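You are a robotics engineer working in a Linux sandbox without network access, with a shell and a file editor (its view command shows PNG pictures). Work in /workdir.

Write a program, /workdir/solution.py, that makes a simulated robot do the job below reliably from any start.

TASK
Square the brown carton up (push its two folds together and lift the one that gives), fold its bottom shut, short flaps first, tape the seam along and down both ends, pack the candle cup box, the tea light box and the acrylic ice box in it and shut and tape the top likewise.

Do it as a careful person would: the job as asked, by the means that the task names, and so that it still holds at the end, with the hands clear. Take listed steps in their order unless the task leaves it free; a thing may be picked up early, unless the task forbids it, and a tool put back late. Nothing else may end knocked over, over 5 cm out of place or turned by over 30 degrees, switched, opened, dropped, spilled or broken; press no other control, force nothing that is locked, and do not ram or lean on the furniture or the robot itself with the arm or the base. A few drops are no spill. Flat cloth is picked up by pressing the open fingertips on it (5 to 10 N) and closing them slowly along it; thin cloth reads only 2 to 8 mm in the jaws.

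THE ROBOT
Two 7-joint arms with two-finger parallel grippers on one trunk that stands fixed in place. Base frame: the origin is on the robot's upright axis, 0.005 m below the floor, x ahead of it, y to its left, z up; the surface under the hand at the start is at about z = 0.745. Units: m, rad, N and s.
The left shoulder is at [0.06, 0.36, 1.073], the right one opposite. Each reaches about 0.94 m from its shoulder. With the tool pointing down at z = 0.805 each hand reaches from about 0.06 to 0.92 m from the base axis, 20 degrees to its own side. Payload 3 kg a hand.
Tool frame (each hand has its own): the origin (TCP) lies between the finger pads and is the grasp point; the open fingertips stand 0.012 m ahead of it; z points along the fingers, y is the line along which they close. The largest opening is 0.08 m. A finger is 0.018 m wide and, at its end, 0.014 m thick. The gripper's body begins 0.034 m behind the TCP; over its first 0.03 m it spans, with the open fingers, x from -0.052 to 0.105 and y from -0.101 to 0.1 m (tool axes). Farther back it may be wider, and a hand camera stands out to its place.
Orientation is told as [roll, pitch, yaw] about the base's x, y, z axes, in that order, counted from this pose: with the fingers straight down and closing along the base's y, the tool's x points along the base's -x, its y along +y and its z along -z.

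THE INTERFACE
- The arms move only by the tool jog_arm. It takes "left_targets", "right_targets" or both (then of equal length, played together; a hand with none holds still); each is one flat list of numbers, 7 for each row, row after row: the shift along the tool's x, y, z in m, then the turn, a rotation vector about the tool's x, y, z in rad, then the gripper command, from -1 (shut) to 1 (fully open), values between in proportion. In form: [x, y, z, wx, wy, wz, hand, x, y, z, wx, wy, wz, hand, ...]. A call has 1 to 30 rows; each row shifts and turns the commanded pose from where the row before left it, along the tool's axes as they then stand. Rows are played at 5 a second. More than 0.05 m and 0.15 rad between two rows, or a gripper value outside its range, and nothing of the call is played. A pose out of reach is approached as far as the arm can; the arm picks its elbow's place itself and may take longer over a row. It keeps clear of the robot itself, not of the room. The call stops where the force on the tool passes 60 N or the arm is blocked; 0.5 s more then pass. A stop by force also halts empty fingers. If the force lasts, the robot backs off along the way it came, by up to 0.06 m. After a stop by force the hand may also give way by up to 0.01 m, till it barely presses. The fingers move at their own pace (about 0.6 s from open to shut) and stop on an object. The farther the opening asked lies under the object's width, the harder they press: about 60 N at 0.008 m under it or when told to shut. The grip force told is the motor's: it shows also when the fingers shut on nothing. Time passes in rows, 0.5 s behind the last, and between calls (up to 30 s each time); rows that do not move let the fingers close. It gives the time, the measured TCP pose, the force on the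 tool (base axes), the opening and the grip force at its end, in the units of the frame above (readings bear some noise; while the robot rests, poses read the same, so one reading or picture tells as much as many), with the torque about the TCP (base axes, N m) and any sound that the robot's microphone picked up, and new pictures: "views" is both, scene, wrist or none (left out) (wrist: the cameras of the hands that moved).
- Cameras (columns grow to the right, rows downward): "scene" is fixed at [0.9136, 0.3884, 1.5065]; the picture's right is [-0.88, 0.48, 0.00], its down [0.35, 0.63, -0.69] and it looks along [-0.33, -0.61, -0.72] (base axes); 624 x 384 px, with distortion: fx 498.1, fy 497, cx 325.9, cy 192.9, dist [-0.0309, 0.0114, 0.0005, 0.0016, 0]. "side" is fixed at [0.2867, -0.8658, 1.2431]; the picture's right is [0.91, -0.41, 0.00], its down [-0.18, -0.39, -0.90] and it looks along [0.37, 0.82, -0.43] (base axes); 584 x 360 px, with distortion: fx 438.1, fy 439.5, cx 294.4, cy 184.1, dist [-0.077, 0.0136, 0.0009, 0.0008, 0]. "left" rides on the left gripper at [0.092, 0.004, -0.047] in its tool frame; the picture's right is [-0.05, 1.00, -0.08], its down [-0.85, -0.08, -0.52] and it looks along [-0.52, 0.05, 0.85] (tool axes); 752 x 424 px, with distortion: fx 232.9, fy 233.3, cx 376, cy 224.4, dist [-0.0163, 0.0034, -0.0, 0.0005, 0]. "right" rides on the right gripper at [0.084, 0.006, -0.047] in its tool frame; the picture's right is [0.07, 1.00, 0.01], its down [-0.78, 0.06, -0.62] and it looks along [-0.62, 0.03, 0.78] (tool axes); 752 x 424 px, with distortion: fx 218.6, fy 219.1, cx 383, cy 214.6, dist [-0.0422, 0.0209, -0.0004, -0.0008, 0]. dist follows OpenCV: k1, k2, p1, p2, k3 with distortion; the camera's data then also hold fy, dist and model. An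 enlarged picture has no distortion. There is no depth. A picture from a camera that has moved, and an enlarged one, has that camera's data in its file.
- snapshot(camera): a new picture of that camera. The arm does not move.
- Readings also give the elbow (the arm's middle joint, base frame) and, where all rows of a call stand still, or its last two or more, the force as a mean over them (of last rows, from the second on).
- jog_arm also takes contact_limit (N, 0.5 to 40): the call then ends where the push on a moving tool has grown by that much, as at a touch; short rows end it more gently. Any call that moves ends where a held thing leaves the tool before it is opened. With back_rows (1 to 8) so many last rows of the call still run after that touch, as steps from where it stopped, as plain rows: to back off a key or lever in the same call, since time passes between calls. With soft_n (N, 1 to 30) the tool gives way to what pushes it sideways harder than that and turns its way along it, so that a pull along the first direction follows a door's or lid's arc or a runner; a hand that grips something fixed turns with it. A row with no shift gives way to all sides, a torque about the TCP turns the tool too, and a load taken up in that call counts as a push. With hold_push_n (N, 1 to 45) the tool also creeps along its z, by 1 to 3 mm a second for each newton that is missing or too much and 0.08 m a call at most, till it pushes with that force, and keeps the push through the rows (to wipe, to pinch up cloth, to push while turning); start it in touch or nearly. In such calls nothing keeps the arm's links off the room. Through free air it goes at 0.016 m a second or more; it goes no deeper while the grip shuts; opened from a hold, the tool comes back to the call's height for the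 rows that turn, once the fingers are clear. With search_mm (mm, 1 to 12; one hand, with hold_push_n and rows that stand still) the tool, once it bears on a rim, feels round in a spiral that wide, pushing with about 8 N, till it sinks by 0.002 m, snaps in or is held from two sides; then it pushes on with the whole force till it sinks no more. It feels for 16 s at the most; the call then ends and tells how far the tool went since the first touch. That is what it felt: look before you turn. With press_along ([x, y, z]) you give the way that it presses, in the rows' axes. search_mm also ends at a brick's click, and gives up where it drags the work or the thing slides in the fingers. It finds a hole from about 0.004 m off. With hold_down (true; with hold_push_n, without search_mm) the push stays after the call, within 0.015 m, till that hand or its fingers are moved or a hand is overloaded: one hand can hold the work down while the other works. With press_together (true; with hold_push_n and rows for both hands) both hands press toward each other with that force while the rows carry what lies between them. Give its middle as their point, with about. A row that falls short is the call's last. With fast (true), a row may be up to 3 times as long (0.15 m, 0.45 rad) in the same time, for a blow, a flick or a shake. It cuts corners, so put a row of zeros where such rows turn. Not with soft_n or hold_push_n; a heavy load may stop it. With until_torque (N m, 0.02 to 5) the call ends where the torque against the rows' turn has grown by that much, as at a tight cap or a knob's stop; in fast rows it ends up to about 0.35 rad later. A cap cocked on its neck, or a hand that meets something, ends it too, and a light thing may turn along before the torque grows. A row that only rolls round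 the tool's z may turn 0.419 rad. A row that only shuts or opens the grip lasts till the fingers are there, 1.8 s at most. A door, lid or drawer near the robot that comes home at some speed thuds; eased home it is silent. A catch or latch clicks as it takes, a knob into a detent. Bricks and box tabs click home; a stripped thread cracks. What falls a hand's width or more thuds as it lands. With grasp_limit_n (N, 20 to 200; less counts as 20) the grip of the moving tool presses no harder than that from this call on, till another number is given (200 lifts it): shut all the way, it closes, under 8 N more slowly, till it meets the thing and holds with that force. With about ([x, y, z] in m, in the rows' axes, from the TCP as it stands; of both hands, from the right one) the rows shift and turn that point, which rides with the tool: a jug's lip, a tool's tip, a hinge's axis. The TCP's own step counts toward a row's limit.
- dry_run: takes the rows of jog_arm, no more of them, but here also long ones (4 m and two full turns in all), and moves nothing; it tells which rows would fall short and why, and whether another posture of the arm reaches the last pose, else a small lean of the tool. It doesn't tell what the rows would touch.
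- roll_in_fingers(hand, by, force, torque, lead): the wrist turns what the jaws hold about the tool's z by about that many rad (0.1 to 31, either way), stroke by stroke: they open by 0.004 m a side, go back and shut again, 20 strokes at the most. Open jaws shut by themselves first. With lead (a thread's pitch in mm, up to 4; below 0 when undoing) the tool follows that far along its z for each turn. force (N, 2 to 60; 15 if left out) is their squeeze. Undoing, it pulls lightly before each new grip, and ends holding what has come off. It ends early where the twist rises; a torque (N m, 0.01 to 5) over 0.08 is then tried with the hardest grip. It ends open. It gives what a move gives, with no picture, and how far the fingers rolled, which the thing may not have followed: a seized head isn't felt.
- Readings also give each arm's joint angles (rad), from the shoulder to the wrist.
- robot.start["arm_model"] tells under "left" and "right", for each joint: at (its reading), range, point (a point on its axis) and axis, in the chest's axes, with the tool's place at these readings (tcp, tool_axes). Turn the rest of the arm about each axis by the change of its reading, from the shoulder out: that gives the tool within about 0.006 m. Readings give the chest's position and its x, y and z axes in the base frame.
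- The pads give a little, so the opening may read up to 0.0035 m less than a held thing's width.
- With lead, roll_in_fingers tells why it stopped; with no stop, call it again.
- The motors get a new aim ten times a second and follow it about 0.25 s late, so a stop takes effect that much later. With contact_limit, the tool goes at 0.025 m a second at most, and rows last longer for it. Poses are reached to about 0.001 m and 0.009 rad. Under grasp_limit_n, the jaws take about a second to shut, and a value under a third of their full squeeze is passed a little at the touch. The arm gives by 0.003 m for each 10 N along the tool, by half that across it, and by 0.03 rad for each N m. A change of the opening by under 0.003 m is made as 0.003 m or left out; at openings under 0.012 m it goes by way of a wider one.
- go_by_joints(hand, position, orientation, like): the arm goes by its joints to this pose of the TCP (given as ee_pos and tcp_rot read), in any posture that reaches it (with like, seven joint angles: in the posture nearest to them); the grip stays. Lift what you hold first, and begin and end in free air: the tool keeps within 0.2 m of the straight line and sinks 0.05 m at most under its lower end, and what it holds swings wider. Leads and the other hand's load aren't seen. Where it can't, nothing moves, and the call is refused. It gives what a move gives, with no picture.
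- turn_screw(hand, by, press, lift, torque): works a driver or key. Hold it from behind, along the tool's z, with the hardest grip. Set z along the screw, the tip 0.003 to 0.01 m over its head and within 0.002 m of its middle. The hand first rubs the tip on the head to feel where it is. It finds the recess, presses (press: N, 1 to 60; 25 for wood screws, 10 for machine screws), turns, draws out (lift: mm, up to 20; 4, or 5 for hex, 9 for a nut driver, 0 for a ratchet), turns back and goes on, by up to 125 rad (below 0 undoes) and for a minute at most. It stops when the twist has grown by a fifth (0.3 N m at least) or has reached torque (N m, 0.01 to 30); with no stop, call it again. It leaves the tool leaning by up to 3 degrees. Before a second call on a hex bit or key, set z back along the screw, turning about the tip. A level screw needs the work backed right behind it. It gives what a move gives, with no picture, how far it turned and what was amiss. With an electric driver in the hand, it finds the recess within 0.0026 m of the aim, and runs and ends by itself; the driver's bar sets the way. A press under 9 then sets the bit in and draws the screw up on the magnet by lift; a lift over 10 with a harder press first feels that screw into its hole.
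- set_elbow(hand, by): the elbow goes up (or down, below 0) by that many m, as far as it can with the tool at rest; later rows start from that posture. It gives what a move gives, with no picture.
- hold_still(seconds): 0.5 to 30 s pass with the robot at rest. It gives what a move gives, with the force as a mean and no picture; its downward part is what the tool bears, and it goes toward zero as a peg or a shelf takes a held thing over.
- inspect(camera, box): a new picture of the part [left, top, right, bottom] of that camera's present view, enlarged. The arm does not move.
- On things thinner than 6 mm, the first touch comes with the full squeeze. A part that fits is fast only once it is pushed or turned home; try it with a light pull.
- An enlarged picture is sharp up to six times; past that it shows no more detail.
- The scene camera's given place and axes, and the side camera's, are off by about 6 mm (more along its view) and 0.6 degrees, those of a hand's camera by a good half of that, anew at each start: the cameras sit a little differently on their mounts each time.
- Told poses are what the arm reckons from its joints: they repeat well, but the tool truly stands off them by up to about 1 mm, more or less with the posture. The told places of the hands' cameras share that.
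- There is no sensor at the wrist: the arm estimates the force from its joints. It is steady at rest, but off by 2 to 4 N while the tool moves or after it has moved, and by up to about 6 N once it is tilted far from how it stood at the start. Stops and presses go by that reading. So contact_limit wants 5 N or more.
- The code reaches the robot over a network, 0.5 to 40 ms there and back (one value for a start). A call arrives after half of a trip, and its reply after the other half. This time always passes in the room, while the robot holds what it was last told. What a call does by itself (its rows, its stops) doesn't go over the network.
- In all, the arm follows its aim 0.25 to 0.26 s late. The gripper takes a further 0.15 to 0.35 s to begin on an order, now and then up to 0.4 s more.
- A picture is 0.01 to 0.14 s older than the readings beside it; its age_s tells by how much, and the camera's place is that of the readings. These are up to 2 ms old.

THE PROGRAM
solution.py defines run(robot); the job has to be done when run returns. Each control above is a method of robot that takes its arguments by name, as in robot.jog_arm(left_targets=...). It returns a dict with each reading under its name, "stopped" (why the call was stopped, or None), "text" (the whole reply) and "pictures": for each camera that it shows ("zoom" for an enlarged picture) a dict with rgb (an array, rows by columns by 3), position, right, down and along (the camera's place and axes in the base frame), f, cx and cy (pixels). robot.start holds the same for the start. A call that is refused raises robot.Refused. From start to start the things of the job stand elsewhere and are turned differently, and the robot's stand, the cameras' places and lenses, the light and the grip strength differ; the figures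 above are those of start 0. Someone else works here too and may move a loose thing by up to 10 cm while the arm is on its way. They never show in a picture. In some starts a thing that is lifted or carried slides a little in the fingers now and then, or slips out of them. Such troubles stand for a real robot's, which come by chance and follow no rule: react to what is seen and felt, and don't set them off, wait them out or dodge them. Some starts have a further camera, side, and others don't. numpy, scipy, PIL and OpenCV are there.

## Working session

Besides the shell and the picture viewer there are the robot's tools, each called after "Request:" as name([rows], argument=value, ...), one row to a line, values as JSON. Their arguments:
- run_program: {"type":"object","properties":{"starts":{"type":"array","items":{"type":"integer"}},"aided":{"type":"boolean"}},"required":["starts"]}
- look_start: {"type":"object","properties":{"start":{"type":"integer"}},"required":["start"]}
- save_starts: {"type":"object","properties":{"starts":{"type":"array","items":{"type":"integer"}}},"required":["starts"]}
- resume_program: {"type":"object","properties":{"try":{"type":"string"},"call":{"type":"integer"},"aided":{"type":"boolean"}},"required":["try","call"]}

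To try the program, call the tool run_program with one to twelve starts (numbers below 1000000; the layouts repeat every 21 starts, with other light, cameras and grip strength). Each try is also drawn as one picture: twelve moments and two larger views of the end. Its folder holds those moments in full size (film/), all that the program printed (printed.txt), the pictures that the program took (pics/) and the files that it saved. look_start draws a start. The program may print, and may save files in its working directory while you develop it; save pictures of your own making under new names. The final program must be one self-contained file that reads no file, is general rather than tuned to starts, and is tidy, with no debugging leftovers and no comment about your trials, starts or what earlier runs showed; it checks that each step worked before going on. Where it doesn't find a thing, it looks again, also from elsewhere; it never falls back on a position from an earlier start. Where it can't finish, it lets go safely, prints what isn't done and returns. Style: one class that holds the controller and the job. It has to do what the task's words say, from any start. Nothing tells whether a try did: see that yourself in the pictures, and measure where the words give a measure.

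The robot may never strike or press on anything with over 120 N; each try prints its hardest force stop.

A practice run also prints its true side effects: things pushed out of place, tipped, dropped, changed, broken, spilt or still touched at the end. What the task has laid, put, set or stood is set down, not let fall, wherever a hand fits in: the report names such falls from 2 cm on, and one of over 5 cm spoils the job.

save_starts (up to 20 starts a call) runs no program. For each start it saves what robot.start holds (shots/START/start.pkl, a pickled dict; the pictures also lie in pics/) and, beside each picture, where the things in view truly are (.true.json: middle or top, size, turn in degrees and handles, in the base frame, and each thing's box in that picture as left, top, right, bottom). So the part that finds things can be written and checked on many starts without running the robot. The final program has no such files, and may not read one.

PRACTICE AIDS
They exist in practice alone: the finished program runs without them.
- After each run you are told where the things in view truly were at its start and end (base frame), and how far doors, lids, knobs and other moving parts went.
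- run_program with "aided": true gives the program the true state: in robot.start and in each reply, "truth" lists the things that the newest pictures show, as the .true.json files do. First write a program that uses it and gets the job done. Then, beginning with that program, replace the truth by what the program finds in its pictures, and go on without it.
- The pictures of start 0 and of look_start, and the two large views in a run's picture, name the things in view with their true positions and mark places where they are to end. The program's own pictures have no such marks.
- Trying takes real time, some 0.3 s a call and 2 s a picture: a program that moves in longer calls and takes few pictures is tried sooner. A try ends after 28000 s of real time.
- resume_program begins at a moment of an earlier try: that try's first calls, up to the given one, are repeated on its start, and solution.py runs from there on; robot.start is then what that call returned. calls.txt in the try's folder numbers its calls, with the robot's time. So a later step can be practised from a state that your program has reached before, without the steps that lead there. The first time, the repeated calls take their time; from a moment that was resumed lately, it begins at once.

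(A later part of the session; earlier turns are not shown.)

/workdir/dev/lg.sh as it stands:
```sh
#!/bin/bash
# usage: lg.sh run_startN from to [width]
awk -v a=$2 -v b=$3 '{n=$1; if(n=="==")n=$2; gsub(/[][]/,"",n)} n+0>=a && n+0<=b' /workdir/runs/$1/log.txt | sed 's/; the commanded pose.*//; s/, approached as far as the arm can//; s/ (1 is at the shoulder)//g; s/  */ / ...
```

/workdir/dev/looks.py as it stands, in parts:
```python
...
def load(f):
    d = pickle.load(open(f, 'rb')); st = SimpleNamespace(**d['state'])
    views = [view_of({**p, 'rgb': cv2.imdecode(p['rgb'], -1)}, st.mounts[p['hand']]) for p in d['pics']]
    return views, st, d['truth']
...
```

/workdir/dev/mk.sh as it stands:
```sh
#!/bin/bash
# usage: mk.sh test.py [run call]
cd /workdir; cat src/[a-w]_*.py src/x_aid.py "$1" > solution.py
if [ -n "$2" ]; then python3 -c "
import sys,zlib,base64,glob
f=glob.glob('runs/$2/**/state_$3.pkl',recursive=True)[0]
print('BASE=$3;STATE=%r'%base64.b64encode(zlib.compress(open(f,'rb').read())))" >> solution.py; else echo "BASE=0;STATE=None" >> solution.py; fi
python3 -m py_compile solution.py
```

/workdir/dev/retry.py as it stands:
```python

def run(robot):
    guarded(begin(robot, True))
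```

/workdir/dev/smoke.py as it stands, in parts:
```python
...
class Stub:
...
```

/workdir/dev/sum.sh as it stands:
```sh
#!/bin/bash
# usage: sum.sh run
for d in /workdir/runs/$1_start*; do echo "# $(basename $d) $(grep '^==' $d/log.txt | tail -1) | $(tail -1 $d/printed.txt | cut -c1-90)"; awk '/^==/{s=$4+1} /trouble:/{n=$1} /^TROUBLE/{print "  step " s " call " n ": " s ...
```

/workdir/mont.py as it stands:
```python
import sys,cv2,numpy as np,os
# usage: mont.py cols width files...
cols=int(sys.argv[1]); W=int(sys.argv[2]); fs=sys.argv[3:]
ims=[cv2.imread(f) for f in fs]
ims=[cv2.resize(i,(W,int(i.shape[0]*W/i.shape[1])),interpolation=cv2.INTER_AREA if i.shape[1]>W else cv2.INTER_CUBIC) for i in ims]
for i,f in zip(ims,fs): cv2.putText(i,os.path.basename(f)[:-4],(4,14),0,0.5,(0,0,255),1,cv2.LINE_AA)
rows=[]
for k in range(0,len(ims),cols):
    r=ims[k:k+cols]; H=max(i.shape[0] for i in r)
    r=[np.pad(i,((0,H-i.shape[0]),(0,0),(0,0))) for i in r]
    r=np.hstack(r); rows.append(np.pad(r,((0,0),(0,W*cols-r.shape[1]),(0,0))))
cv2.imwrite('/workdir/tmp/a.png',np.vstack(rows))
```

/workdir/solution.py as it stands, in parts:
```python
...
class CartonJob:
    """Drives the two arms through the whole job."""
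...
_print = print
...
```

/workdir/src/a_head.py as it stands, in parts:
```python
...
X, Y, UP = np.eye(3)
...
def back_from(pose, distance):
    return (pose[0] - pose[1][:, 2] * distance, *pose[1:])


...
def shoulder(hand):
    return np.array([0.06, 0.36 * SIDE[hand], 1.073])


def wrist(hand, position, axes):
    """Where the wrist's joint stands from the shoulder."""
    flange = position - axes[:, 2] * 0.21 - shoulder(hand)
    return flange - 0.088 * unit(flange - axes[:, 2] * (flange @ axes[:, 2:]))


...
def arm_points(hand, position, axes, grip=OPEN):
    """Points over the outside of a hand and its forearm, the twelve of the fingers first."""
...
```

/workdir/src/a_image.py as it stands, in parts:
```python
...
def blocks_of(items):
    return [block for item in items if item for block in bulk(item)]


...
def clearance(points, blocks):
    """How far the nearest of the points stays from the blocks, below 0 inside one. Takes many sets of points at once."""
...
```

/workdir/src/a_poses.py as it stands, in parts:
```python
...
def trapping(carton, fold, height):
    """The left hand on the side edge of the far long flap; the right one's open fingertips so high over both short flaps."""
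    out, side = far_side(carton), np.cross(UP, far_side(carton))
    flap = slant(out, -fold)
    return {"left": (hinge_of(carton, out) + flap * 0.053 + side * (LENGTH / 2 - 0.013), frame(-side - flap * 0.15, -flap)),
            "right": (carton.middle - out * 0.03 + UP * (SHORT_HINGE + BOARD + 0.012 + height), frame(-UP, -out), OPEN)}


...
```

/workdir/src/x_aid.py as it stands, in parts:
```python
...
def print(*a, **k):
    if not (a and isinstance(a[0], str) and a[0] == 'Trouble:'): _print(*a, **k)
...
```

```bash
cd /workdir && dev/sum.sh 084; dev/lg.sh 084_start31 425 470 330; sed -n '444,452p' runs/084_start31/calls.txt | cut -c1-300; ls runs/084_start31 | head -50; ls runs/084_start31/pics | tail -30
```

```text
# 084_start21 == 507 step 30 home t=1304 | The carton is packed, shut and taped.
  step 2 call 35: approach < take < clear_away < make_room < make_room_to_open the acrylic ice box has been moved
# 084_start22 == 514 step 30 home t=1331 | The carton is packed, shut and taped.
  step 2 call 40: follow < travel < set_down < clear_away < make_room < make_room_to_open stopped in row 4 (right hand): the held thing left the tool; the commanded pose is now the measured one
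# 084_start23 == 568 step 30 home t=1444 | The carton is packed, shut and taped.
  step 2 call 54: approach < take < clear_away < make_room < make_room_to_open the acrylic ice box has been moved
# 084_start24 == 465 step 24 fold_short_flaps t=1198 | Stopped (stopped in row 9 (right hand): the force on the tool passed its limit at 72 N (th
  step 2 call 65: follow < close_on < take < clear_away < make_room < make_room_to_open stopped in row 3 (right hand): the held thing left the tool; the commanded pose is now the measured one
  step 2 call 83: check_load < look_at_load < set_down < clear_away < make_room < make_room_to_open the tea light box is not in the fingers
  step 3 call 116: follow < move < open_up stopped in row 26 (right hand): the force on the tool passed its limit at 68 N (the readings are from after the stop); the commanded pose is now the measured one
  step 12 call 254: home < tape stopped in row 4 (right hand): the held thing left the tool; the commanded pose is now the measured one
  step 25 call 475: follow < trap_short_flaps stopped in row 9 (right hand): the force on the tool passed its limit at 69 N (the readings are from after the stop); the commanded pose is now the measured one
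  step 25 call 501: follow < move < trap_short_flaps stopped in row 7 (right hand): the force on the tool passed its limit at 76 N (the readings are from after the stop); the commanded pose is now the measured one
  step 25 call 515: follow < trap_short_flaps stopped in row 9 (right hand): the force on the tool passed its limit at 68 N (the readings are from after the stop); the commanded pose is now the measured one
  step 25 call 541: follow < move < trap_short_flaps stopped in row 7 (right hand): the force on the tool passed its limit at 76 N (the readings are from after the stop); the commanded pose is now the measured one
  step 25 call 555: follow < trap_short_flaps stopped in row 9 (right hand): the force on the tool passed its limit at 72 N (the readings are from after the stop); the commanded pose is now the measured one
# 084_start28 == 373 step 20 find_carton t=988 | Stopped (the acrylic ice box is not to be seen). Not done: packing the acrylic ice box, an
  step 21 call 378: slide < clear_away < set_in < pack the acrylic ice box cannot be got at
  step 21 call 392: slide < clear_away < set_in < pack the acrylic ice box cannot be got at
  step 21 call 407: find < clear_away < set_in < pack the acrylic ice box is not to be seen
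  step 21 call 421: find < clear_away < set_in < pack the acrylic ice box is not to be seen
  step 21 call 436: find < clear_away < set_in < pack the acrylic ice box is not to be seen
# 084_start30 == 108 step 4 fetch_gun t=298 | Stopped (a flap is not in the fingers). Not done: squaring the carton up, and all that fol
  step 5 call 123: follow < travel < look_from < find < find_carton < stand_up a pose was out of reach
  step 5 call 137: shut_on_flaps < stand_up a flap is not in the fingers
  step 5 call 151: shut_on_flaps < stand_up a flap is not in the fingers
  step 5 call 165: shut_on_flaps < stand_up a flap is not in the fingers
  step 5 call 179: shut_on_flaps < stand_up a flap is not in the fingers
# 084_start31 == 594 step 30 home t=1550 | The carton is packed, shut and taped.
  step 19 call 355: approach < take < set_in < pack the tea light box has been moved
  step 25 call 450: follow < travel < look_from < approach < trap_short_flaps stopped in row 24 (left hand): the force on the tool passed its limit at 171 N (the readings are from after the stop); the commanded pos
# 084_start36 == 605 step 30 home t=1551 | The carton is packed, shut and taped.
  step 2 call 19: approach < take < clear_away < make_room < make_room_to_open the candle cup box has been moved
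  step 3 call 77: follow < move < open_up stopped in row 5 (left hand): the force on the tool passed its limit at 60 N (the readings are from after the stop); the commanded pose is now the measured one
  step 17 call 353: follow < settle < shut_on_flaps < pinch < draw_by_flap < bring_carton < clear_away < set_in < pack stopped in row 1 (left hand): the force on the tool passed its limit at 60 
# 084_start50 == 77 step 2 make_room_to_open t=238 | Stopped (the carton cannot be got at). Not done: squaring the carton up, and all that foll
  step 2 call 21: follow < close_on < take < clear_away < make_room < make_room_to_open stopped in row 6 (left hand): the held thing left the tool; the commanded pose is now the measured one
  step 2 call 52: follow < close_on < take < clear_away < make_room < make_room_to_open stopped in row 4 (left hand): the held thing left the tool; the commanded pose is now the measured one
  step 3 call 109: follow < move < open_up stopped in row 4 (left hand): the force on the tool passed its limit at 60 N (the readings are from after the stop); the commanded pose is now the measured one
  step 3 call 121: slide < lay_out < open_up the carton cannot be got at
  step 3 call 130: slide < lay_out < open_up the carton cannot be got at
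  step 3 call 139: slide < lay_out < open_up the carton cannot be got at
  step 3 call 148: slide < lay_out < open_up the carton cannot be got at
# 084_start53 == 509 step 30 home t=1320 | The carton is packed, shut and taped.
  step 2 call 18: approach < take < clear_away < make_room < make_room_to_open the candle cup box has been moved
# 084_start58 == 507 step 30 home t=1324 | The carton is packed, shut and taped.
  step 5 call 104: shut_on_flaps < stand_up a flap is not in the fingers
# 084_start62 == 615 step 30 home t=1546 | The carton is packed, shut and taped.
  step 2 call 52: approach < take < clear_away < make_room < make_room_to_open the acrylic ice box has been moved
  step 3 call 94: follow < move < open_up stopped in row 5 (left hand): the force on the tool passed its limit at 60 N (the readings are from after the stop); the commanded pose is now the measured one
  step 28 call 514: feel < tape_near_end < tape the roller does not meet the carton
432 found: carton off [1. 1. 2.] yaw -0.3 ang 90.5 support 0.57 twist right 1.04
432 carton: off [1. 1. 2.] yaw -0.3 ang 90.5 folds [-51. -50. -51. -38.] || th 89.7 bb=90 fb=90 lb=90 bt=-50 ft=-38 lt=-51 rt=-51 mid [0.514 0.159 0.784] yaw 90.6
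== 432 step 23 restore_carton t=1145
435 approach: carton off [1. 1. 2.] yaw -0.3 ang 90.5 | there off [1. 1. 2.] yaw -0.3 ang 91.1 | gain 0.00 support 0.51 twist left 1.91 twist right 0.69
439 pushed: L[-0.3 2.7 7.4] R[0.8 1.2 5.7] | th 89.7 bb=90 fb=90 lb=90 rb=90 bt=-50 ft=-38 lt=89 rt=91 mid [0.513 0.16 0.784] yaw 90.6
446 found: carton off [0. 1. 1.] yaw -0.2 ang 89.8 support 0.59 twist right 0.95
446 carton: off [0. 1. 1.] yaw -0.2 ang 89.8 folds [ 48. -50. 48. -38.] || th 89.7 lb=90 bt=-50 ft=-38 lt=47 rt=48 mid [0.513 0.16 0.784] yaw 90.4
== 446 step 24 fold_short_flaps t=1189
 [448] ['stopped in row 24 (left hand): the force on the tool passed its limit at 171 N (the readings are from after the stop)
450 trouble: L[0.6 0.4 2.2] R[ 1.3 -0.6 1.1] | th 89.7 bb=90 lb=90 bt=-50 ft=-38 lt=47 rt=48 mid [0.513 0.16 0.784] yaw 90.4
456 found: carton off [0. 1. 1.] yaw -0.2 ang 89.8 support 0.59 twist right 0.93
456 carton: off [0. 1. 1.] yaw -0.1 ang 89.8 folds [ 48. -50. 48. -38.] || th 89.7 bb=90 lb=90 bt=-50 ft=-38 lt=47 rt=48 mid [0.513 0.16 0.784] yaw 90.4
459 approach: carton off [0. 1. 2.] yaw -0.1 ang 89.8 | there off [2. 0. 2.] yaw 0.1 ang 89.8 | gain 0.00 support 0.44 twist right 2.21
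469 handed over: L[-0.6 1.3 3. ] R[ 0.7 -0.7 5.1] | th 89.7 bb=90 fb=90 lb=90 rb=90 bt=53 ft=-38 lt=87 rt=87 mid [0.509 0.159 0.784] yaw 90.6
444 1184.0 s go_by_joints
445 1187.5 s jog_arm
446 1188.6 s jog_arm
447 1195.9 s jog_arm
448 1201.3 s jog_arm
449 1201.3 s snapshot
450 1201.3 s snapshot
451 1202.8 s jog_arm
452 1203.7 s jog_arm
calls.txt
film
film.png
log.txt
look_101.pkl
look_109.pkl
look_112.pkl
look_114.pkl
look_125.pkl
look_127.pkl
look_14.pkl
look_142.pkl
look_144.pkl
look_154.pkl
look_156.pkl
look_16.pkl
look_172.pkl
look_175.pkl
look_184.pkl
look_186.pkl
look_199.pkl
look_202.pkl
look_204.pkl
look_21.pkl
look_211.pkl
look_218.pkl
look_220.pkl
look_260.pkl
look_269.pkl
look_271.pkl
look_288.pkl
look_291.pkl
look_30.pkl
look_302.pkl
look_305.pkl
look_314.pkl
look_316.pkl
look_32.pkl
look_326.pkl
look_329.pkl
look_331.pkl
look_336.pkl
look_338.pkl
look_348.pkl
look_351.pkl
look_353.pkl
look_360.pkl
look_363.pkl
look_365.pkl
look_37.pkl
571_side.json
571_side.png
591_scene.json
591_scene.png
592_side.json
592_side.png
608_right.json
608_right.png
611_scene.json
611_scene.png
612_side.json
612_side.png
617_left.json
617_left.png
617_right.json
617_right.png
620_right.json
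620_right.png
622_right.json
622_right.png
625_scene.json
625_scene.png
626_side.json
626_side.png
629_scene.json
629_scene.png
630_side.json
630_side.png
633_right.json
633_right.png
```

```bash
cd /workdir && grep -n "\[448\]" runs/084_start31/log.txt | cut -c1-900; ls runs/084_start31/pics | grep -E "^4[3-9].*png"; grep -n twist runs/084_start*/log.txt | awk '{for(i=1;i<=NF;i++) if($i=="twist" && $(i+2)>1.5) print $1,$2,$3,$(i+1),$(i+2)}' | sed 's/runs.084_//; s/.log.txt:[0-9]*//' | tr '\n' ';' | cut -c1-3000
```

```text
173:  [448] ['stopped in row 24 (left hand): the force on the tool passed its limit at 171 N (the readings are from after the stop); the commanded pose is now the measured on']
437_left.png
437_right.png
440_left.png
442_left.png
447_left.png
449_left.png
452_scene.png
453_side.png
458_left.png
458_right.png
461_left.png
470_left.png
470_right.png
473_left.png
473_right.png
477_scene.png
478_side.png
485_left.png
485_right.png
488_scene.png
489_side.png
495_left.png
495_right.png
498_left.png
498_right.png
start23:245 approach: carton left 2.01;start24:171 approach: carton right 1.59;start24:548 approach: carton right 2.07;start24:555 trouble: L[ right 2.28;start28:95 approach: carton right 1.59;start31:32 approach: tea left 1.79;start31:144 approach: carton left 1.85;start31:156 approach: carton left 1.78;start31:186 approach: carton left 1.64;start31:435 approach: carton left 1.91;start31:450 trouble: L[0.6 right 2.19;start31:459 approach: carton right 2.21;start31:493 approach: carton left 1.86;start36:123 approach: carton right 1.69;start53:210 approach: carton left 1.63;start58:111 approach: carton left 2.06;start58:360 approach: acrylic right 1.93;start62:140 approach: carton right 1.74;
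```

```bash
cd /workdir && python3 mont.py 2 700 runs/084_start31/pics/488_scene.png runs/084_start31/pics/489_side.png; cat runs/084_start31/pics/488_scene.json | cut -c1-400; cat runs/084_start31/printed.txt
```

```text
{"position": [0.9908, -0.273, 1.5867], "right": [0.83, 0.5577, 0.0], "down": [0.4414, -0.6569, -0.6113], "along": [-0.3409, 0.5074, -0.7914], "f": 498.1, "cx": 299.4, "cy": 198.6, "fy": 499.0, "dist": [-0.0308, 0.0117, -0.0001, -0.0004, 0], "model": "radial", "age_s": 0.05}
The carton is packed, shut and taped.
```

View /workdir/tmp/a.png

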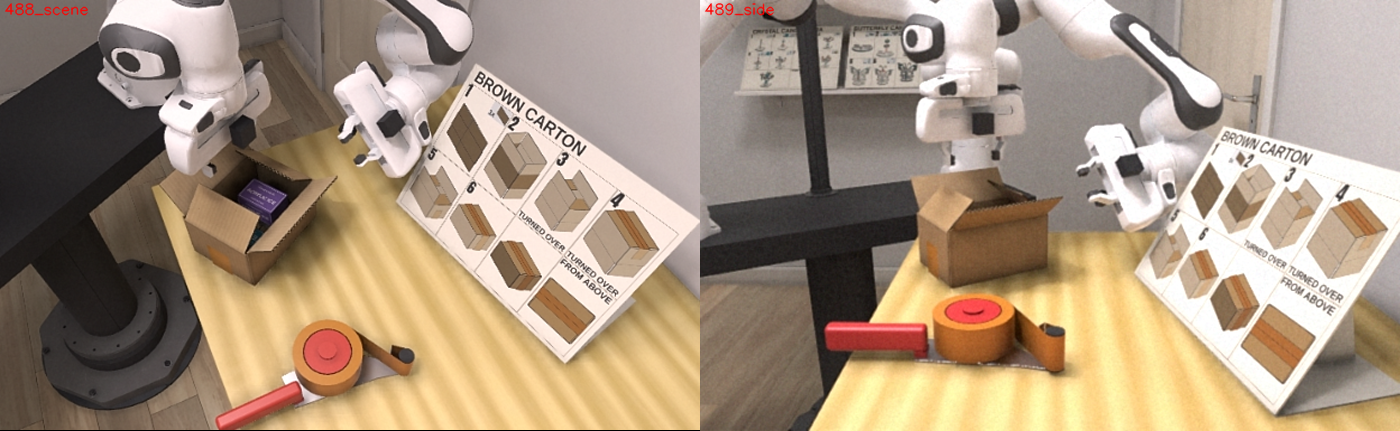

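```bash
cd /workdir && cat dev/looks.py; grep -n "^def \|^class " src/a_image.py; sed -n '/^def blocks_of/,/^def clearance/p;/^def bulk/,/^def /p' src/a_image.py | head -80; cat dev/p1.py
```

```text
import glob, pickle, sys, re
src = ''.join(open(f).read() for f in sorted(glob.glob('/workdir/src/[a-x]_*.py')))
exec(compile(src, 'all', 'exec'))
def load(f):
    d = pickle.load(open(f, 'rb')); st = SimpleNamespace(**d['state'])
    views = [view_of({**p, 'rgb': cv2.imdecode(p['rgb'], -1)}, st.mounts[p['hand']]) for p in d['pics']]
    return views, st, d['truth']
def tagged(pattern, tag):
    for log in sorted(glob.glob('/workdir/runs/%s/log.txt' % pattern)):
        for l in open(log):
            m = re.match(r'(\d+) %s' % tag, l)
            if m:
                f = log.replace('log.txt', 'look_%s.pkl' % m.group(1))
                if os.path.exists(f): yield f, l
def true_folds(c, truth):
    out = np.full(4, np.nan)
    for k, v in truth.items():
        if 'flap' in k and v['centre'][2] > c.middle[2]:
            w = k.split()[2]; wall = truth.get('brown carton' if w == 'front' else 'brown carton %s wall' % w) or v
            d = np.array(wall['centre']) - c.middle
            a, b = np.linalg.solve(np.array([heading(c.yaw), heading(c.yaw + c.angle)])[:, :2].T, d[:2])
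            out[(1 if b > 0 else 3) if w in ('front', 'back') else (0 if a > 0 else 2)] = v['now']
    return out
7:def thing(name, middle, yaw=0.0, **more):
11:def laid(box, floor):
18:def changed(item, **changes):
22:def near(item, goal, distance, degrees):
26:def carton_blocks(carton):
43:def ring(middle, radius):
47:def edges_of(blocks):
51:def axes_of(item):
55:def shape(item):
75:def bulk(item):
84:def blocks_of(items):
88:def outline(item):
94:def between(item, goal):
101:def clearance(points, blocks):
111:def sampling(lines, spacing):
117:def along_lines(lines, which, share):
121:def in_sight(points, eye, blocks):
133:def view_of(picture, mount):
142:def project(view, points):
156:def shows(view, pixels):
160:def sample(image, pixels):
164:def edge_field(image):
170:def level_grid(middle, cells, cell=CELL):
175:def level_maps(views, grid, tint=None, contrast=2.5):
188:def tinted(views, box):
194:def candidates(views, item, within, yaws):
226:def edge_profiles(view, pixels, normals, span):
234:def normals_of(pixels, ahead):
238:def line_support(views, lines, blocks):
250:def seen_fold(views, carton, index):
260:def adjust(knobs, amounts):
265:def best_amounts(profiles, slopes, span, blurs):
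282:def fit(views, items, knobs, span=16):
314:def knobs_of(item, height=0.0):
321:def locate(views, item, within, yaws, tries=4, height=0.0):
334:def table_edges(views, height, inside):
350:def short_of_wall(leaflet, edges):
def bulk(item):
    """The blocks to keep out of. For the carton, one spans each pair of opposite walls with their flaps."""
    blocks, axes = shape(item)[0], axes_of(item)
    if item.name != "carton":
        return blocks
    pairs = [edges_of(blocks[np.arange(12) // 3 % 2 == long]).reshape(-1, 3) @ axes for long in (0, 1)]
    return [np.r_[[corners.min(axis=0) + corners.max(axis=0)], np.diag(np.ptp(corners, axis=0))] / 2 @ axes.T for corners in pairs]


def blocks_of(items):
def blocks_of(items):
    return [block for item in items if item for block in bulk(item)]


def outline(item):
    """Points along the edges of a thing's blocks."""
    lines = edges_of(shape(item)[0])
    return np.concatenate([along_lines(lines, *sampling(lines, 0.029)), lines[::3].reshape(-1, 3)])


def between(item, goal):
    """A thing at steps along its straight way to a goal."""
    count = int(np.linalg.norm(goal.middle - item.middle) / 0.03 + abs(goal.yaw - item.yaw) / 10) + 2
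    return [changed(item, middle=middle, yaw=yaw)
            for middle, yaw in zip(np.linspace(item.middle, goal.middle, count), np.linspace(item.yaw, goal.yaw, count))]


def clearance(points, blocks):
import sys,pickle,time,glob
exec(''.join(open(f).read() for f in sorted(glob.glob('src/[a-w]_*.py'))))
np.set_printoptions(precision=2,suppress=True,linewidth=200)
S=pickle.load(open('data/scenes.pkl','rb'))
class Fake(CartonJob):
    def __init__(s,k):
        s.table,I,s.table_edges=pickle.loads(pickle.dumps(S[k%21])); s.boxes=I[:3]; s.carton,s.gun,s.leaflet=I[3:]; s.txt=''; [setattr(b,'size',BOXES[b.name]) for b in s.boxes]; s.table_edges.append(short_of_wall(s.leaflet,s.table_edges)); s.moves=[]; s.gone=[]
        if k>20:
            rng=np.random.default_rng(k); P=np.array([b.middle for b in s.boxes])
            while True:
                for b,p in zip(s.boxes,rng.permutation(P)): b.middle=np.r_[p[:2]+rng.uniform(-0.05,0.05,2),s.table+b.size[2]/2]; b.yaw=rng.uniform(0,180)
                if all(clearance(outline(b),blocks_of(s.others(b)))>0.018 and s.on_table(outline(b)).min()>0.03 for b in s.boxes): break
    def find(s,i): pass
    make_way=approach=withdraw=lambda s,*a,**k: None
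    def tow(s,h,p,i,st): s.how='%s%.0f'%('boss' if p[2]==1 else 'tow',np.degrees(np.arccos(-p[1][2,2])))
    def drag(s,h,p,i,st): s.how='drag'+('%.0f'%(1000*length((p[0]+p[1]@[0,-0.025,0.012]-i.middle-axes_of(i)@ROLL_TOP))) if i.name=='tape gun' else '')
    def log(s,tag,*a):
        if tag=='slid' and a[0]<0: s.how+=' !%.0f'%(1000*a[0])
    def slide(s,i,g,t='(slide)'):
        if t: g0=g; g=changed(i); CartonJob.slide(s,g,g0); t='(%s %.0fcm)'%(s.how,100*length(g.middle-i.middle))
        s.txt+=' %s%s%s'%(i.name[:3],t,'(%.2f %.2f %.0f)'%(*g.middle[:2],g.yaw) if 1<len(sys.argv)<7 else ''); s.moves.append((changed(i),g)); i.middle,i.yaw=g.middle,g.yaw
    def take(s,i,gs,*a): s.slide(i,gs[0],'')
    squared=False
    def bring_carton(s,p):
        if length((p-s.carton.middle)[:2])>0.012: s.slide(s.carton,changed(s.carton,middle=np.r_[p[:2],s.carton.middle[2]]),'')
    def set_down(s,g): pass
def one(k):
    j=Fake(k); t=time.time(); flat0=changed(j.carton); j.gun_home=changed(j.gun)
    try:
        j.make_room_to_open(); j.lay_out(); j.txt+=' |'; j.carton=changed(j.work.flat,angle=35.); j.fetch_gun(); j.squared=True; j.carton=j.standing(j.work.place,j.work.yaws[True],False,50.); j.txt+=' |'; j.make_room_to_tape(); j.clear_away(j.gun,j.work.whole_room); j.restore_carton(); j.txt+='' if j.free_grips(j.gun) else ' NOGUN'; j.work.room_ahead=np.zeros((0,3)); j.carton=j.standing(j.work.place,j.work.yaws[False],True,-55.); j.txt+=' |'; [(j.clear_away(b,np.zeros((0,3)),[12*('ice' not in b.name)]),j.boxes.pop(0),j.gone.append(b)) for b in j.boxes[:]]; j.carton=j.standing(j.work.place,j.work.yaws[True],True,90.); j.txt+=' |'; j.put_gun_back()
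    except RuntimeError as e: j.txt+=' !!%s'%e
    print(k,j.work.place[:2],list(j.work.yaws.values()),j.txt,'%.0fs'%(time.time()-t),flush=True)
    im=np.full((300,370,3),255,np.uint8); px=lambda P:(int((0.7-P[1])/0.004),int((1.3-P[0])/0.004))
    for n,o in j.table_edges: cv2.line(im,px(n*o+np.cross(UP,n)*2),px(n*o-np.cross(UP,n)*2),(255,0,0))
    def dr(i,c):
        for a,b in edges_of(shape(i)[0]): cv2.line(im,px(a),px(b),c)
    dr(flat0,(210,210,210))
    for a,b in j.moves: dr(a,(210,210,210)); cv2.line(im,px(a.middle),px(b.middle),(0,0,255))
    if hasattr(j.work,'flat'): dr(j.work.flat,(0,160,255))
    for i in j.others(flat0)+j.gone+[j.carton]: dr(i,(0,100,0))
    for p in j.work.whole_room[j.work.whole_room[:,2]<j.table+0.07]: cv2.circle(im,px(p),0,(255,0,255))
    cv2.putText(im,str(k),(4,16),0,0.6,(0,0,255),2); return im
if __name__=='__main__':
    from multiprocessing import Pool
    ims=Pool(2).map(one,[int(a) for a in sys.argv[1:]] or range(21),1)
    while len(ims)%6 and len(ims)>6: ims.append(ims[0]*0)
    cv2.imwrite('tmp/a.png',np.vstack([np.hstack(ims[i:i+6]) for i in range(0,len(ims),6)]))
```

```bash
cd /workdir && sed -n '55,74p;101,110p;334,356p' src/a_image.py; cat > tmp/c.py <<'E'
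exec(open('dev/looks.py').read())
for run,call in (('084_start31',446),):
    st=SimpleNamespace(**pickle.load(open('runs/%s/state_%d.pkl'%(run,call),'rb')))
    c=st.carton; L=blocks_of([st.leaflet]); print(st.leaflet, st.work.place, st.work.yaws, c)
    print(L)
    for fold in (-50,-30,0,40):
      b=trapping(c,fold,0.07)['left']
      for d in (0,0.03,0.07):
        p=back_from(b,d)
        print(fold,d,[round(1000*float(clearance(arm_points('left',p[0]+UP*h,p[1]),L))) for h in (0,0.05,0.1,0.15,0.2)], p[0], wrist('left',*p)+shoulder('left'))
E
python3 tmp/c.py
```

```text
def shape(item):
    """The blocks that a thing fills and the edges by which it is known, in the base frame."""
    if item.name == "tape gun":
        blocks = [[X * -0.0515 - UP * 0.001, X * 0.063, Y * 0.0105, UP * 0.0155],
                  [ROLL_TOP - UP * 0.026, X * 0.05, Y * 0.05, UP * 0.025], [X * 0.155 - Y * 0.03, X * 0.035, Y * 0.025, UP * 0.025]]
        lines = [*edges_of(blocks[:1]), *ring(ROLL_TOP, 0.054), *ring(ROLL_TOP, 0.037)]
    elif item.name == "leaflet":
        foot, half, rise = Y * -0.096 + UP * 0.004, X * 0.21, Y * 0.144 + UP * 0.258
        blocks = [[foot + rise / 2 + Y * 0.1, half, rise / 2, Y * 0.1]]
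        lines = [[foot - half, foot + half], [foot - half, foot - half + rise], [foot + half, foot + half + rise]]
    else:
        blocks = carton_blocks(item) if item.name == "carton" else [[0 * X, *np.diag(item.size) / 2]]
        lines = edges_of(blocks)
        if item.name == "carton" and min(item.folds) >= 90:
            lid = [UP * (TO_SHUT_FACE - BOARD / 2), X * (LENGTH / 2 - 0.003), Y * (WIDTH / 2), UP * BOARD / 2]
            lines = edges_of([lid, *blocks[::3], *blocks[2::3]])
    spin = axes_of(item).T
    return np.array(blocks) @ spin + np.outer([1, 0, 0, 0], item.middle), np.array(lines) @ spin + item.middle


def clearance(points, blocks):
    """How far the nearest of the points stays from the blocks, below 0 inside one. Takes many sets of points at once."""
    least = np.ones(points.shape[:-2])
    for middle, *halves in blocks:
        inverse = np.linalg.inv(halves)
        beyond = (abs((points - middle) @ inverse) - 1) / length(inverse.T)
        least = np.minimum(least, beyond.max(axis=-1).min(axis=-1, initial=1.0))
    return least


def table_edges(views, height, inside):
    """Up to four square-set lines, (outward normal, offset), that show clearly round the points known to be on the table."""
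    grid = level_grid(np.r_[inside.mean(axis=0)[:2], height], 230)
    edges = level_maps(views, grid, contrast=5.0)[0]
    points, edges = grid[abs(edges) > 0.15], edges[abs(edges) > 0.15]
    lines = []
    for angle in np.arange(0, 360, 0.5):
        normal, least = heading(angle), (inside @ heading(angle)).max()
        cells = ((points @ normal - least) / CELL + 1).clip(0, 150).astype(int)
        votes = np.bincount(cells, (edges * np.exp(-2j * np.radians(angle))).real.clip(0) ** 2, 151)[1:-1]
        votes = np.convolve(votes, [-1, -1, 0, 1, 2, 1, 0, -1, -1], "same")
        lines.append((votes.max(), normal, least + (votes.argmax() + 0.5) * CELL))
    best = max((lines[start::180] for start in range(180)), key=lambda four: sum(map(first, four)))
    return [(normal, offset) for votes, normal, offset in best if votes > 100]


def short_of_wall(leaflet, edges):
    """A line, (normal, offset), that keeps the hands off the wall behind the leaflet."""
    back = heading(leaflet.yaw + 90)
    lines = [(-normal, 0.64 - offset) for normal, offset in edges if normal @ back < -0.8]
    return lines[0] if lines else (back, leaflet.middle @ back)


namespace(name='leaflet', middle=array([0.9246, 0.3902, 0.7316]), yaw=np.float64(-19.211938284246234), pitch=0.0, frame=array([[1., 0., 0.],
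       [0., 1., 0.],
       [0., 0., 1.]])) [0.512 0.16  0.   ] {True: 10, False: -90} namespace(name='carton', middle=array([0.5128, 0.1611, 0.7854]), yaw=np.float64(-89.72253170262448), pitch=0.0, frame=array([[1., 0., 0.],
       [0., 1., 0.],
       [0., 0., 1.]]), lying=False, angle=np.float64(89.83779680875831), folds=array([ 47.7212, -50.    ,  48.    , -37.5389]), lower_fold=90)
[array([[ 0.9496,  0.462 ,  0.8646],
       [ 0.1983, -0.0691,  0.    ],
       [ 0.0237,  0.068 ,  0.129 ],
       [ 0.0329,  0.0944,  0.    ]])]
-50 0 [28, 37, 45, 46, 58] [0.6205 0.2434 0.8698] [0.5604 0.4576 0.9184]
-50 0.03 [22, 35, 43, 45, 56] [0.6238 0.2731 0.8726] [0.5637 0.4873 0.9213]
-50 0.07 [-1, 23, 32, 45, 56] [0.6281 0.3127 0.8764] [0.568  0.5269 0.9251]
-30 0 [45, 45, 56, 58, 89] [0.6064 0.2434 0.8816] [0.5372 0.4535 0.9355]
-30 0.03 [30, 48, 53, 63, 90] [0.6085 0.2731 0.8855] [0.5393 0.4832 0.9394]
-30 0.07 [22, 23, 47, 63, 90] [0.6113 0.3126 0.8906] [0.5421 0.5227 0.9445]
0 0 [75, 77, 90, 90, 131] [0.5799 0.2432 0.8887] [0.495  0.4466 0.9461]
0 0.03 [60, 77, 86, 96, 129] [0.5798 0.2729 0.8932] [0.4949 0.4762 0.9506]
0 0.07 [33, 54, 79, 96, 119] [0.5796 0.3125 0.8991] [0.4947 0.5158 0.9565]
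40 0 [79, 99, 124, 133, 150] [0.5458 0.2431 0.8763] [0.4432 0.4389 0.9308]
40 0.03 [71, 81, 103, 126, 146] [0.5428 0.2727 0.8797] [0.4402 0.4685 0.9342]
40 0.07 [73, 78, 88, 101, 121] [0.5388 0.3123 0.8843] [0.4362 0.5081 0.9388]
```

```bash
cd /workdir && cat dev/smoke.py; time OMP_NUM_THREADS=1 python3 -c "print(1)"; dev/mk.sh dev/retry.py; time OMP_NUM_THREADS=1 python3 dev/smoke.py 10 | tail -5
```

```text
"""Runs solution.py against a kinematic stub (no physics, vision stubbed, checks off) to catch plain coding errors."""
import os, sys, pickle, glob
os.chdir('/workdir'); G = {'__name__': '__main__'}
S = pickle.load(open('data/scenes.pkl', 'rb'))[int((sys.argv + [4])[1])]; start = pickle.load(open(glob.glob('shots/*/start.pkl')[0], 'rb'))
exec(compile(open('solution.py').read(), 'solution.py', 'exec'))
os.makedirs('tmp/smoke', exist_ok=True); os.chdir('tmp/smoke'); os.system('rm -f *')
class Stub:
    class Refused(Exception): pass
    def __init__(s): s.start = {k: v for k, v in start.items() if k != 'truth'}; s.o = dict(s.start, stopped=None, text='snap'); s.n = 0
    def jog_arm(s, **k):
        s.o = o = dict(s.o); s.n += 1
        for h in HANDS:
            rows = np.reshape(k.get(h + '_targets', []), (-1, 7)); assert len(rows) <= 30
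            p, R = np.array(o[h + '_ee_pos']), Rotation.from_euler('xyz', o[h + '_tcp_rot']).as_matrix() @ DOWN
            for r in rows:
                assert length(r[:3]) <= 0.05 and length(r[3:6]) <= 0.15 and abs(r[6]) <= 1, r
                p, R = p + R @ r[:3], R @ Rotation.from_rotvec(r[3:6]).as_matrix()
            o[h + '_ee_pos'], o[h + '_tcp_rot'] = p, Rotation.from_matrix(R @ DOWN).as_euler('xyz')
        return o
    def __getattr__(s, k): return lambda **kw: s.o
def require(c, t): pass
_locate = locate
def locate(views, item, *a, **k):
    if item.name == 'leaflet': vars(item).update(vars(S[1][5]))
    return 0.9
def fit(*a, **k): return 0.9
def tinted(*a): return 0.9
def line_support(*a): return 0.1
def table_edges(*a): return list(S[2])
def seen_fold(v, c, i): return c.folds[i]
def make_out(s, views):
    s.table = S[0]; s.boxes = [laid(b, s.table)[0] for b in S[1][:3]]; s.carton, s.gun = S[1][3:5]; return []
CartonJob.make_out = make_out; _tt = CartonJob.touch_table
CartonJob.touch_table = lambda s, t: (_tt(s, t), S[0])[1]
CartonJob.feel = lambda s, place, normal: (s.roll(place), 0.0)[1]
CartonJob.look = lambda s, hands=HANDS: (s.settle(hands), [])[1]
r = Stub(); run(r); print(r.n, 'calls'); os.system('grep -A30 "CRASH\\|TROUBLE" log.txt 2>/dev/null | tail -12 | cut -c1-200')
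1
The carton is packed, shut and taped.
440 calls
real	0m0.022s
user	0m0.016s
sys	0m0.004s

real	0m25.475s
user	0m24.389s
sys	0m0.982s
```

```bash
cd /workdir && cat > dev/audit.py <<'E'
"""Model clearances of every commanded row from the leaflet, the gun and the boxes, over a stubbed whole job."""
import sys, traceback
txt = open('/workdir/dev/smoke.py').read().split("r = Stub(); run(r)")[0]
txt = txt.replace("                p, R = p + R @ r[:3], R @ Rotation.from_rotvec(r[3:6]).as_matrix()\n", "                p, R = p + R @ r[:3], R @ Rotation.from_rotvec(r[3:6]).as_matrix(); note(h, p, R, r[6])\n")
exec(txt)
worst = {}; J = []
_init = CartonJob.__init__
def init(s, r): _init(s, r); J.append(s)
CartonJob.__init__ = init
def note(h, p, R, g):
    j = J[0]
    if not j.gun_home: return
    names = [f.name for f in traceback.extract_stack() if f.filename == 'solution.py' and f.name not in ('run', 'guarded', 'insist', 'call', 'follow', 'move', 'look_from', 'settle', 'look')]
    P = arm_points(h, p, R, g)
    fr = sys._getframe(); handled = set()
    while fr:
        if fr.f_code.co_name in ('take', 'slide', 'set_down'): handled.add(fr.f_locals['item'].name)
        fr = fr.f_back
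    if j.load: handled.add(j.load.item.name)
    for it in [j.leaflet, j.gun, *j.boxes]:
        if it.name in handled: continue
        c = float(clearance(P, blocks_of([it]))); k = (it.name[:4], h[0], '>'.join(names[:1] + names[-2:]))
        if c < (0.025 if it.name == 'leaflet' else 0.0) and c < worst.get(k, 1): worst[k] = c
r = Stub(); print = lambda *a, **k: None; run(r)
best = {}
for k, v in worst.items():
    kk = (k[0], k[2].split('>')[0])
    if v < best.get(kk, (1,))[0]: best[kk] = (v, k)
_print(sys.argv[1], '; '.join('%s %s %s %.0f' % (*k, 1000 * v) for v, k in sorted(best.values())))
E
time (seq 0 20 | OMP_NUM_THREADS=1 xargs -P2 -n1 python3 dev/audit.py 2>&1 | sort -n | cut -c1-600)
```

```text
0 
1 
2 leaf l pack>approach>travel 16
3 
4 
5 
6 
7 
8 leaf l make_room_to_open>approach>travel 10; leaf l pack>take>approach 15
9 leaf l trap_short_flaps>approach>travel -15; leaf l pack>set_in>take 20; leaf l make_room_to_open>clear_away>set_down 20
10 leaf l trap_short_flaps>approach>travel -3
11 leaf l pack>set_in>take 7
12 cand r stand_up>stand_up -3; leaf l pack>set_in>take 24
13 
14 
15 leaf l pack>approach>travel 9; leaf l make_room_to_tape>clear_away>set_down 11; leaf l trap_short_flaps>trap_short_flaps 16
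16 
17 
18 leaf r pack>set_in>take 19
19 acry l make_room_to_open>clear_away>set_down -3
20 
real	4m46.809s
user	8m52.764s
sys	0m16.377s
```

```bash
cd /workdir && grep -h -B3 -A2 "limit at 60 N" runs/0[6-9]*_start*/log.txt | grep -v TROUBLE | sed 's/(the readings.*//' | cut -c1-230 | tail -60; grep -c "limit at" runs/0[6-9]*_start*/log.txt | grep -v ":0"
```

```text
31 found: tea light box off [-1.  1. -0.] yaw 0.5 support 0.95
34 approach: tea light box off [-1.  1. -0.] yaw 0.5 | there off [-2.  0. -0.] yaw 0.4 | gain 0.00 support 0.87
40 load: tea light box off [-1.  1.  1.] yaw -0.5 pitch 0.8 shift [-0.4 -0.  -1.1] support 0.61 gap 0.0411 17 N
  [42] ['stopped in row 3 (right hand): the force on the tool passed its limit at 60 N 
44 lowered: [ 0.0001 -0.0005  0.0012] L[ 0.2 -1.5  1. ] R[-0.9  1.2  1.2] | th 2.0  mid [ 0.478 -0.197  0.737] yaw -156.3 T [ 0.4  -0.92 -0.  ]
50 found: acrylic ice box off [-1.  1. -0.] yaw 0.6 support 0.86
--
67 slid: 0.0505 L[ 0.5 -0.6  0.1] R[ 5.6 -4.9 15.7] | th 2.0  mid [ 0.621 -0.191  0.75 ] yaw -49.2 T [0.76 0.65 0.  ]
70 found: carton off [-0.  0. -0.] yaw 0.0 ang 2.0 support 0.46
72 approach: carton off [-0.  0. -0.] yaw -0.1 ang 2.0 | there off [ 1.  1. -0.] yaw 0.1 ang 2.0 | gain 0.00 support 0.33
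  [75] ['stopped in row 5 (left hand): the force on the tool passed its limit at 60 N 
77 trouble:  L[ 1.6 -0.3  0.4] R[-1.2  1.9 -0.2] | th 2.0  mid [ 0.62 -0.19  0.75] yaw -49.2 T [0.76 0.65 0.  ]
82 found: carton off [-1. -0. -0.] yaw 0.1 ang 2.0 support 0.47
84 found: carton off [-1.  0. -0.] yaw 0.1 ang 2.0 support 0.48
--
== 342 step 16 splay t=928
345 found: candle cup box off [-1.  1.  0.] yaw -0.4 support 0.91 twist right 0.64
348 approach: carton off [-0.  0.  1.] yaw 0.1 ang 91.0 | there off [-0. -0.  1.] yaw 0.0 ang 91.0 | gain 0.00 support 0.73 twist left 0.79
  [351] ['stopped in row 1 (left hand): the force on the tool passed its limit at 60 N 
353 trouble:  L[-1.  -0.7  4.7] R[ 0.8 -0.1 -0.5] | th 89.1 bb=90 fb=90 lb=90 rb=90 bt=-21 ft=-50 lt=-51 rt=-51 mid [ 0.595 -0.088  0.797] yaw -90.2 T [-0. -0.  1.] twist left 0.67
358 found: carton off [-0.  0.  1.] yaw 0.2 ang 91.0 support 0.65 twist right 0.70
358 carton: off [-0.  0.  1.] yaw 0.2 ang 91.0 folds [-49. -39. -51. -48.] || th 89.1 bb=90 fb=90 lb=90 rb=90 bt=-38 ft=-50 lt=-51 rt=-51 mid [ 0.596 -0.088  0.797] yaw -90.1 T [-0. -0.  1.]
--
99 pressed:  L[-10.6  16.2   8.5] R[  9.  -18.3   0.8] | th 2.3  mid [ 0.621 -0.062  0.741] yaw -64.2 T [ 0.9   0.44 -0.  ]
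102 6:  L[-9.2 16.7  8.8] R[  8.8 -20.    2.2] | th 6.3  mid [ 0.621 -0.062  0.746] yaw -64.2 T [0.9  0.43 0.  ]
105 opened:  L[-1.4  0.2  2.8] R[ 0.8 -4.2  1.5] | th 88.5  mid [ 0.595 -0.009  0.81 ] yaw -63.9 T [0.9  0.44 0.  ]
  [107] ['stopped in row 4 (left hand): the force on the tool passed its limit at 60 N 
109 trouble:  L[-0.9  0.4 -0.5] R[ 0.3 -4.   1.5] | th 82.8  mid [ 0.595 -0.01   0.806] yaw -64.1 T [ 0.9   0.44 -0.  ]
115 found: carton off [-53. 127.  -0.] yaw 0.3 ang 2.0 support 0.28
117 found: carton off [146. 206.  -0.] yaw 25.0 ang 2.0 support 0.37
--
84 slid: 0.0407 L[ 2.7  3.4 -1.4] R[ 0.  -3.7 16. ] | th 2.0  mid [ 0.634 -0.161  0.753] yaw -43.5 T [ 0.69  0.73 -0.  ]
87 found: carton off [ 0.  1. -0.] yaw 0.3 ang 2.0 support 0.47
89 approach: carton off [-0.  1. -0.] yaw 0.2 ang 2.0 | there off [-3.  1. -0.] yaw -0.6 ang 2.0 | gain 0.00 support 0.33
  [92] ['stopped in row 5 (left hand): the force on the tool passed its limit at 60 N 
94 trouble:  L[2.7 2.3 0.1] R[ 0.   0.8 -1.4] | th 2.0  mid [ 0.633 -0.16   0.753] yaw -43.2 T [ 0.68  0.73 -0.  ]
99 found: carton off [ 1.  2. -0.] yaw 0.2 ang 2.0 support 0.50
101 found: carton off [ 0.  2. -0.] yaw 0.4 ang 2.0 support 0.48
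runs/061_start10/log.txt:6
runs/065_start10/log.txt:2
runs/070_start13/log.txt:2
runs/075_start12/log.txt:2
runs/075_start17/log.txt:1
runs/084_start24/log.txt:12
runs/084_start31/log.txt:2
runs/084_start36/log.txt:4
runs/084_start50/log.txt:2
runs/084_start62/log.txt:2
```

```bash
cd /workdir && grep -h "limit at" runs/*/log.txt runs/*/printed.txt | grep -v TROUBLE | grep -o "limit at [0-9]* N" | sort | uniq -c | sort -k4 -n | tr '\n' ';'; echo; grep -l "limit at 60 N" runs/*/log.txt runs/*/printed.txt; grep -h "limit at 60" runs/084_start36/log.txt | cut -c1-400; sed -n '40,43p;73,76p;349,352p' runs/084_start36/calls.txt; sed -n '90,93p' runs/084_start62/calls.txt;  sed -n '105,108p' runs/084_start50/calls.txt; ls runs | tail -40 | tr '\n' ' '
```

```text
      6 limit at 60 N;      1 limit at 64 N;      1 limit at 65 N;      1 limit at 66 N;      1 limit at 67 N;      2 limit at 68 N;      2 limit at 69 N;      1 limit at 71 N;      2 limit at 72 N;      2 limit at 76 N;      1 limit at 83 N;      1 limit at 90 N;      2 limit at 92 N;      1 limit at 171 N;      2 limit at 222 N;      3 limit at 235 N;      2 limit at 282 N;
runs/075_start17/log.txt
runs/084_start36/log.txt
runs/084_start50/log.txt
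runs/084_start62/log.txt
runs/015_start0/printed.txt
  [75] ['stopped in row 5 (left hand): the force on the tool passed its limit at 60 N (the readings are from after the stop); the commanded pose is now the measured one']
TROUBLE require:75 < follow:864 < move:872 < open_up:1389 stopped in row 5 (left hand): the force on the tool passed its limit at 60 N (the readings are from after the stop); the commanded pose is now the measured one
  [351] ['stopped in row 1 (left hand): the force on the tool passed its limit at 60 N (the readings are from after the stop); the commanded pose is now the measured one']
TROUBLE require:75 < follow:864 < settle:882 < shut_on_flaps:1445 < pinch:1455 < draw_by_flap:1483 < bring_carton:1564 < clear_away:1315 < set_in:1597 < pack:1609 stopped in row 1 (left hand): the force on the tool passed its limit at 60 N (the readings are from after the stop); the commanded pose is now the measured one
40 149.5 s jog_arm
41 150.2 s jog_arm
42 155.0 s jog_arm
43 156.2 s jog_arm
73 228.4 s jog_arm
74 229.6 s jog_arm
75 231.3 s jog_arm
76 231.3 s snapshot
349 950.3 s jog_arm
350 951.4 s jog_arm
351 952.6 s jog_arm
352 952.7 s snapshot
90 269.7 s jog_arm
91 270.8 s jog_arm
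92 272.6 s jog_arm
93 272.6 s snapshot
105 294.9 s snapshot
106 302.4 s hold_still
107 303.6 s jog_arm
108 303.6 s snapshot
084_start21 084_start22 084_start23 084_start24 084_start28 084_start30 084_start31 084_start36 084_start50 084_start53 084_start58 084_start62 085_start50 086_start50 087_start50 088_start14 088_start15 088_start21 088_start22 088_start24 088_start31 088_start50 088_start58 089_start50 090_start58 091_start58 092_start58 093_start58 094_start58 095_start50 096_start58 097_start58 098_start58 099_start14 099_start15 099_start22 099_start50 100_start14 100_start24 100_start50 
```

```bash
cd /workdir && grep -h -B4 -A2 "limit at 60 N" runs/075_start17/log.txt runs/015_start0/printed.txt | cut -c1-260; grep -h "hardest\|force stop" runs/084_start36/* 2>/dev/null | head -3; ls runs/084_start36 | grep -v "pkl"; cat runs/084_start36/result* 2>/dev/null | head -20
```

```text
26 lowered: [-0.0001 -0.0005 -0.0005] L[ 1.2 -0.3  1.4] R[-0.3  0.8 -1.1] | th 2.0  mid [ 0.478 -0.197  0.737] yaw -156.0 T [ 0.41 -0.91  0.  ]
31 found: tea light box off [-1.  1. -0.] yaw 0.5 support 0.95
34 approach: tea light box off [-1.  1. -0.] yaw 0.5 | there off [-2.  0. -0.] yaw 0.4 | gain 0.00 support 0.87
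40 load: tea light box off [-1.  1.  1.] yaw -0.5 pitch 0.8 shift [-0.4 -0.  -1.1] support 0.61 gap 0.0411 17 N
  [42] ['stopped in row 3 (right hand): the force on the tool passed its limit at 60 N (the readings are from after the stop); the commanded pose is now the measured one']
44 lowered: [ 0.0001 -0.0005  0.0012] L[ 0.2 -1.5  1. ] R[-0.9  1.2  1.2] | th 2.0  mid [ 0.478 -0.197  0.737] yaw -156.3 T [ 0.4  -0.92 -0.  ]
50 found: acrylic ice box off [-1.  1. -0.] yaw 0.6 support 0.86
--
20 20 1: F=3,3 th=2.0 tilt=1 | F=7,7 th=2.0 tilt=1 | F=12,12 th=4.9 tilt=1 | after 2.0
35 35 1: F=0,-0 th=2.0 tilt=0 | F=3,-0 th=2.0 tilt=0 | F=4,-1 th=2.0 tilt=0 | F=8,5 th=2.0 tilt=0 | after 2.0
0 30 1: F=2,-1 th=2.0 tilt=0 | F=2,-1 th=2.0 tilt=0 | F=4,-0 th=2.0 tilt=1 | F=8,-0 th=2.0 tilt=2 | after 2.0
STOP stopped in row 3 (right hand): the force on the tool passed its limit at 60 N (the reading
0 40 1: F=-2,-2 th=2.0 tilt=0 | F=-1,-2 th=2.0 tilt=0 | F=-2,-2 th=2.0 tilt=0 | F=-1,-1 th=2.0 tilt=0 | after 2.0
-20 30 1: F=4,-2 th=2.0 tilt=0 | F=3,-1 th=2.0 tilt=0 | F=5,-1 th=2.0 tilt=1 | F=7,2 th=2.0 tilt=1 | after 2.0
calls.txt
film
film.png
log.txt
pics
printed.txt
solution.py
```

```bash
cd /workdir && head -3 runs/084_start24/log.txt | cut -c1-300; head -2 runs/084_start21/log.txt | cut -c1-300; cat runs/08[34]_start*/log.txt | grep "^  \[" | sed 's/^ *\[[0-9]*\] //; s/[0-9.-]\+/N/g' | cut -c1-170 | sort | uniq -c | sort -rn | head -30
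```

```text
  [11] ['stopped in row 12 (left hand']
== 12 step 1 survey t=54
12 work: [ 0.56  -0.016  0.   ] {True: 0, False: -80} []
  [11] ['stopped in row 10 (left hand']
== 12 step 1 survey t=53
     90 ['heard: rip']
     29 ['stopped in row N (right hand']
     21 ['heard: snap']
     16 ['heard: rip, rip, rip, rip']
     16 ['heard: rip, rip']
     11 ['stopped in row N (left hand)']
      5 ['stopped in row N (right hand): the force on the tool passed its limit at N N (the readings are from after the stop); the commanded pose is now the measured one']
      5 ['stopped in row N (left hand']
      5 ['heard: rip, rip, rip']
      4 ['stopped in row N (left hand): the force on the tool passed its limit at N N (the readings are from after the stop); the commanded pose is now the measured one']
      3 ['stopped in row N (right han']
      3 ['heard: snap, rip, rip']
      2 ['right hand out of reach, approached as far as the arm can: row N (row N: the arm is stretched; short by N m and N rad)'] [ N   N  N  N  N  N  N]
      1 ['stopped in row N (right hand): the held thing left the tool; the commanded pose is now the measured one']
      1 ['stopped in row N (right hand): the force on the tool passed its limit at N N (the readings are from after the stop); the commanded pose is now the measured on']
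      1 ['stopped in row N (left hand): the held thing left the tool; the commanded pose is now the measured one']
      1 ['stopped in row N (left hand): the force on the tool passed its limit at N N (the readings are from after the stop); the commanded pose is now the measured on']
      1 ['stopped in row N (left hand): the arm was blocked; the commanded pose is now the measured one']
      1 ['right hand out of reach, approached as far as the arm can: row N (row N: the arm is stretched; short by N m and N rad)'] [ N   N  N  N  N  N N]
      1 ['left hand out of reach, approached as far as the arm can: row N (row N: the arm is stretched; short by N m and N rad)'] [ N  N  N   N N  N N]
      1 ['left hand out of reach, approached as far as the arm can: row N (row N: joint N at its end (N is at the shoulder); short by N m and N rad)'] [ N  N N  N  N  N N]
      1 ['heard: thud', 'stopped in row N (right hand): the held thing left the tool; the commanded pose is now the measured one']
      1 ['heard: snap, rip']
      1 ['heard: rip, snap, rip']
      1 ['heard: crack']
      1 ['heard: crack', 'stopped in row N (right hand): the held thing left the tool; the commanded pose is now the measured one']
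      1 ['heard: crack', 'stopped in row N (left hand): the held thing left the tool; the commanded pose is now the measured one']
```

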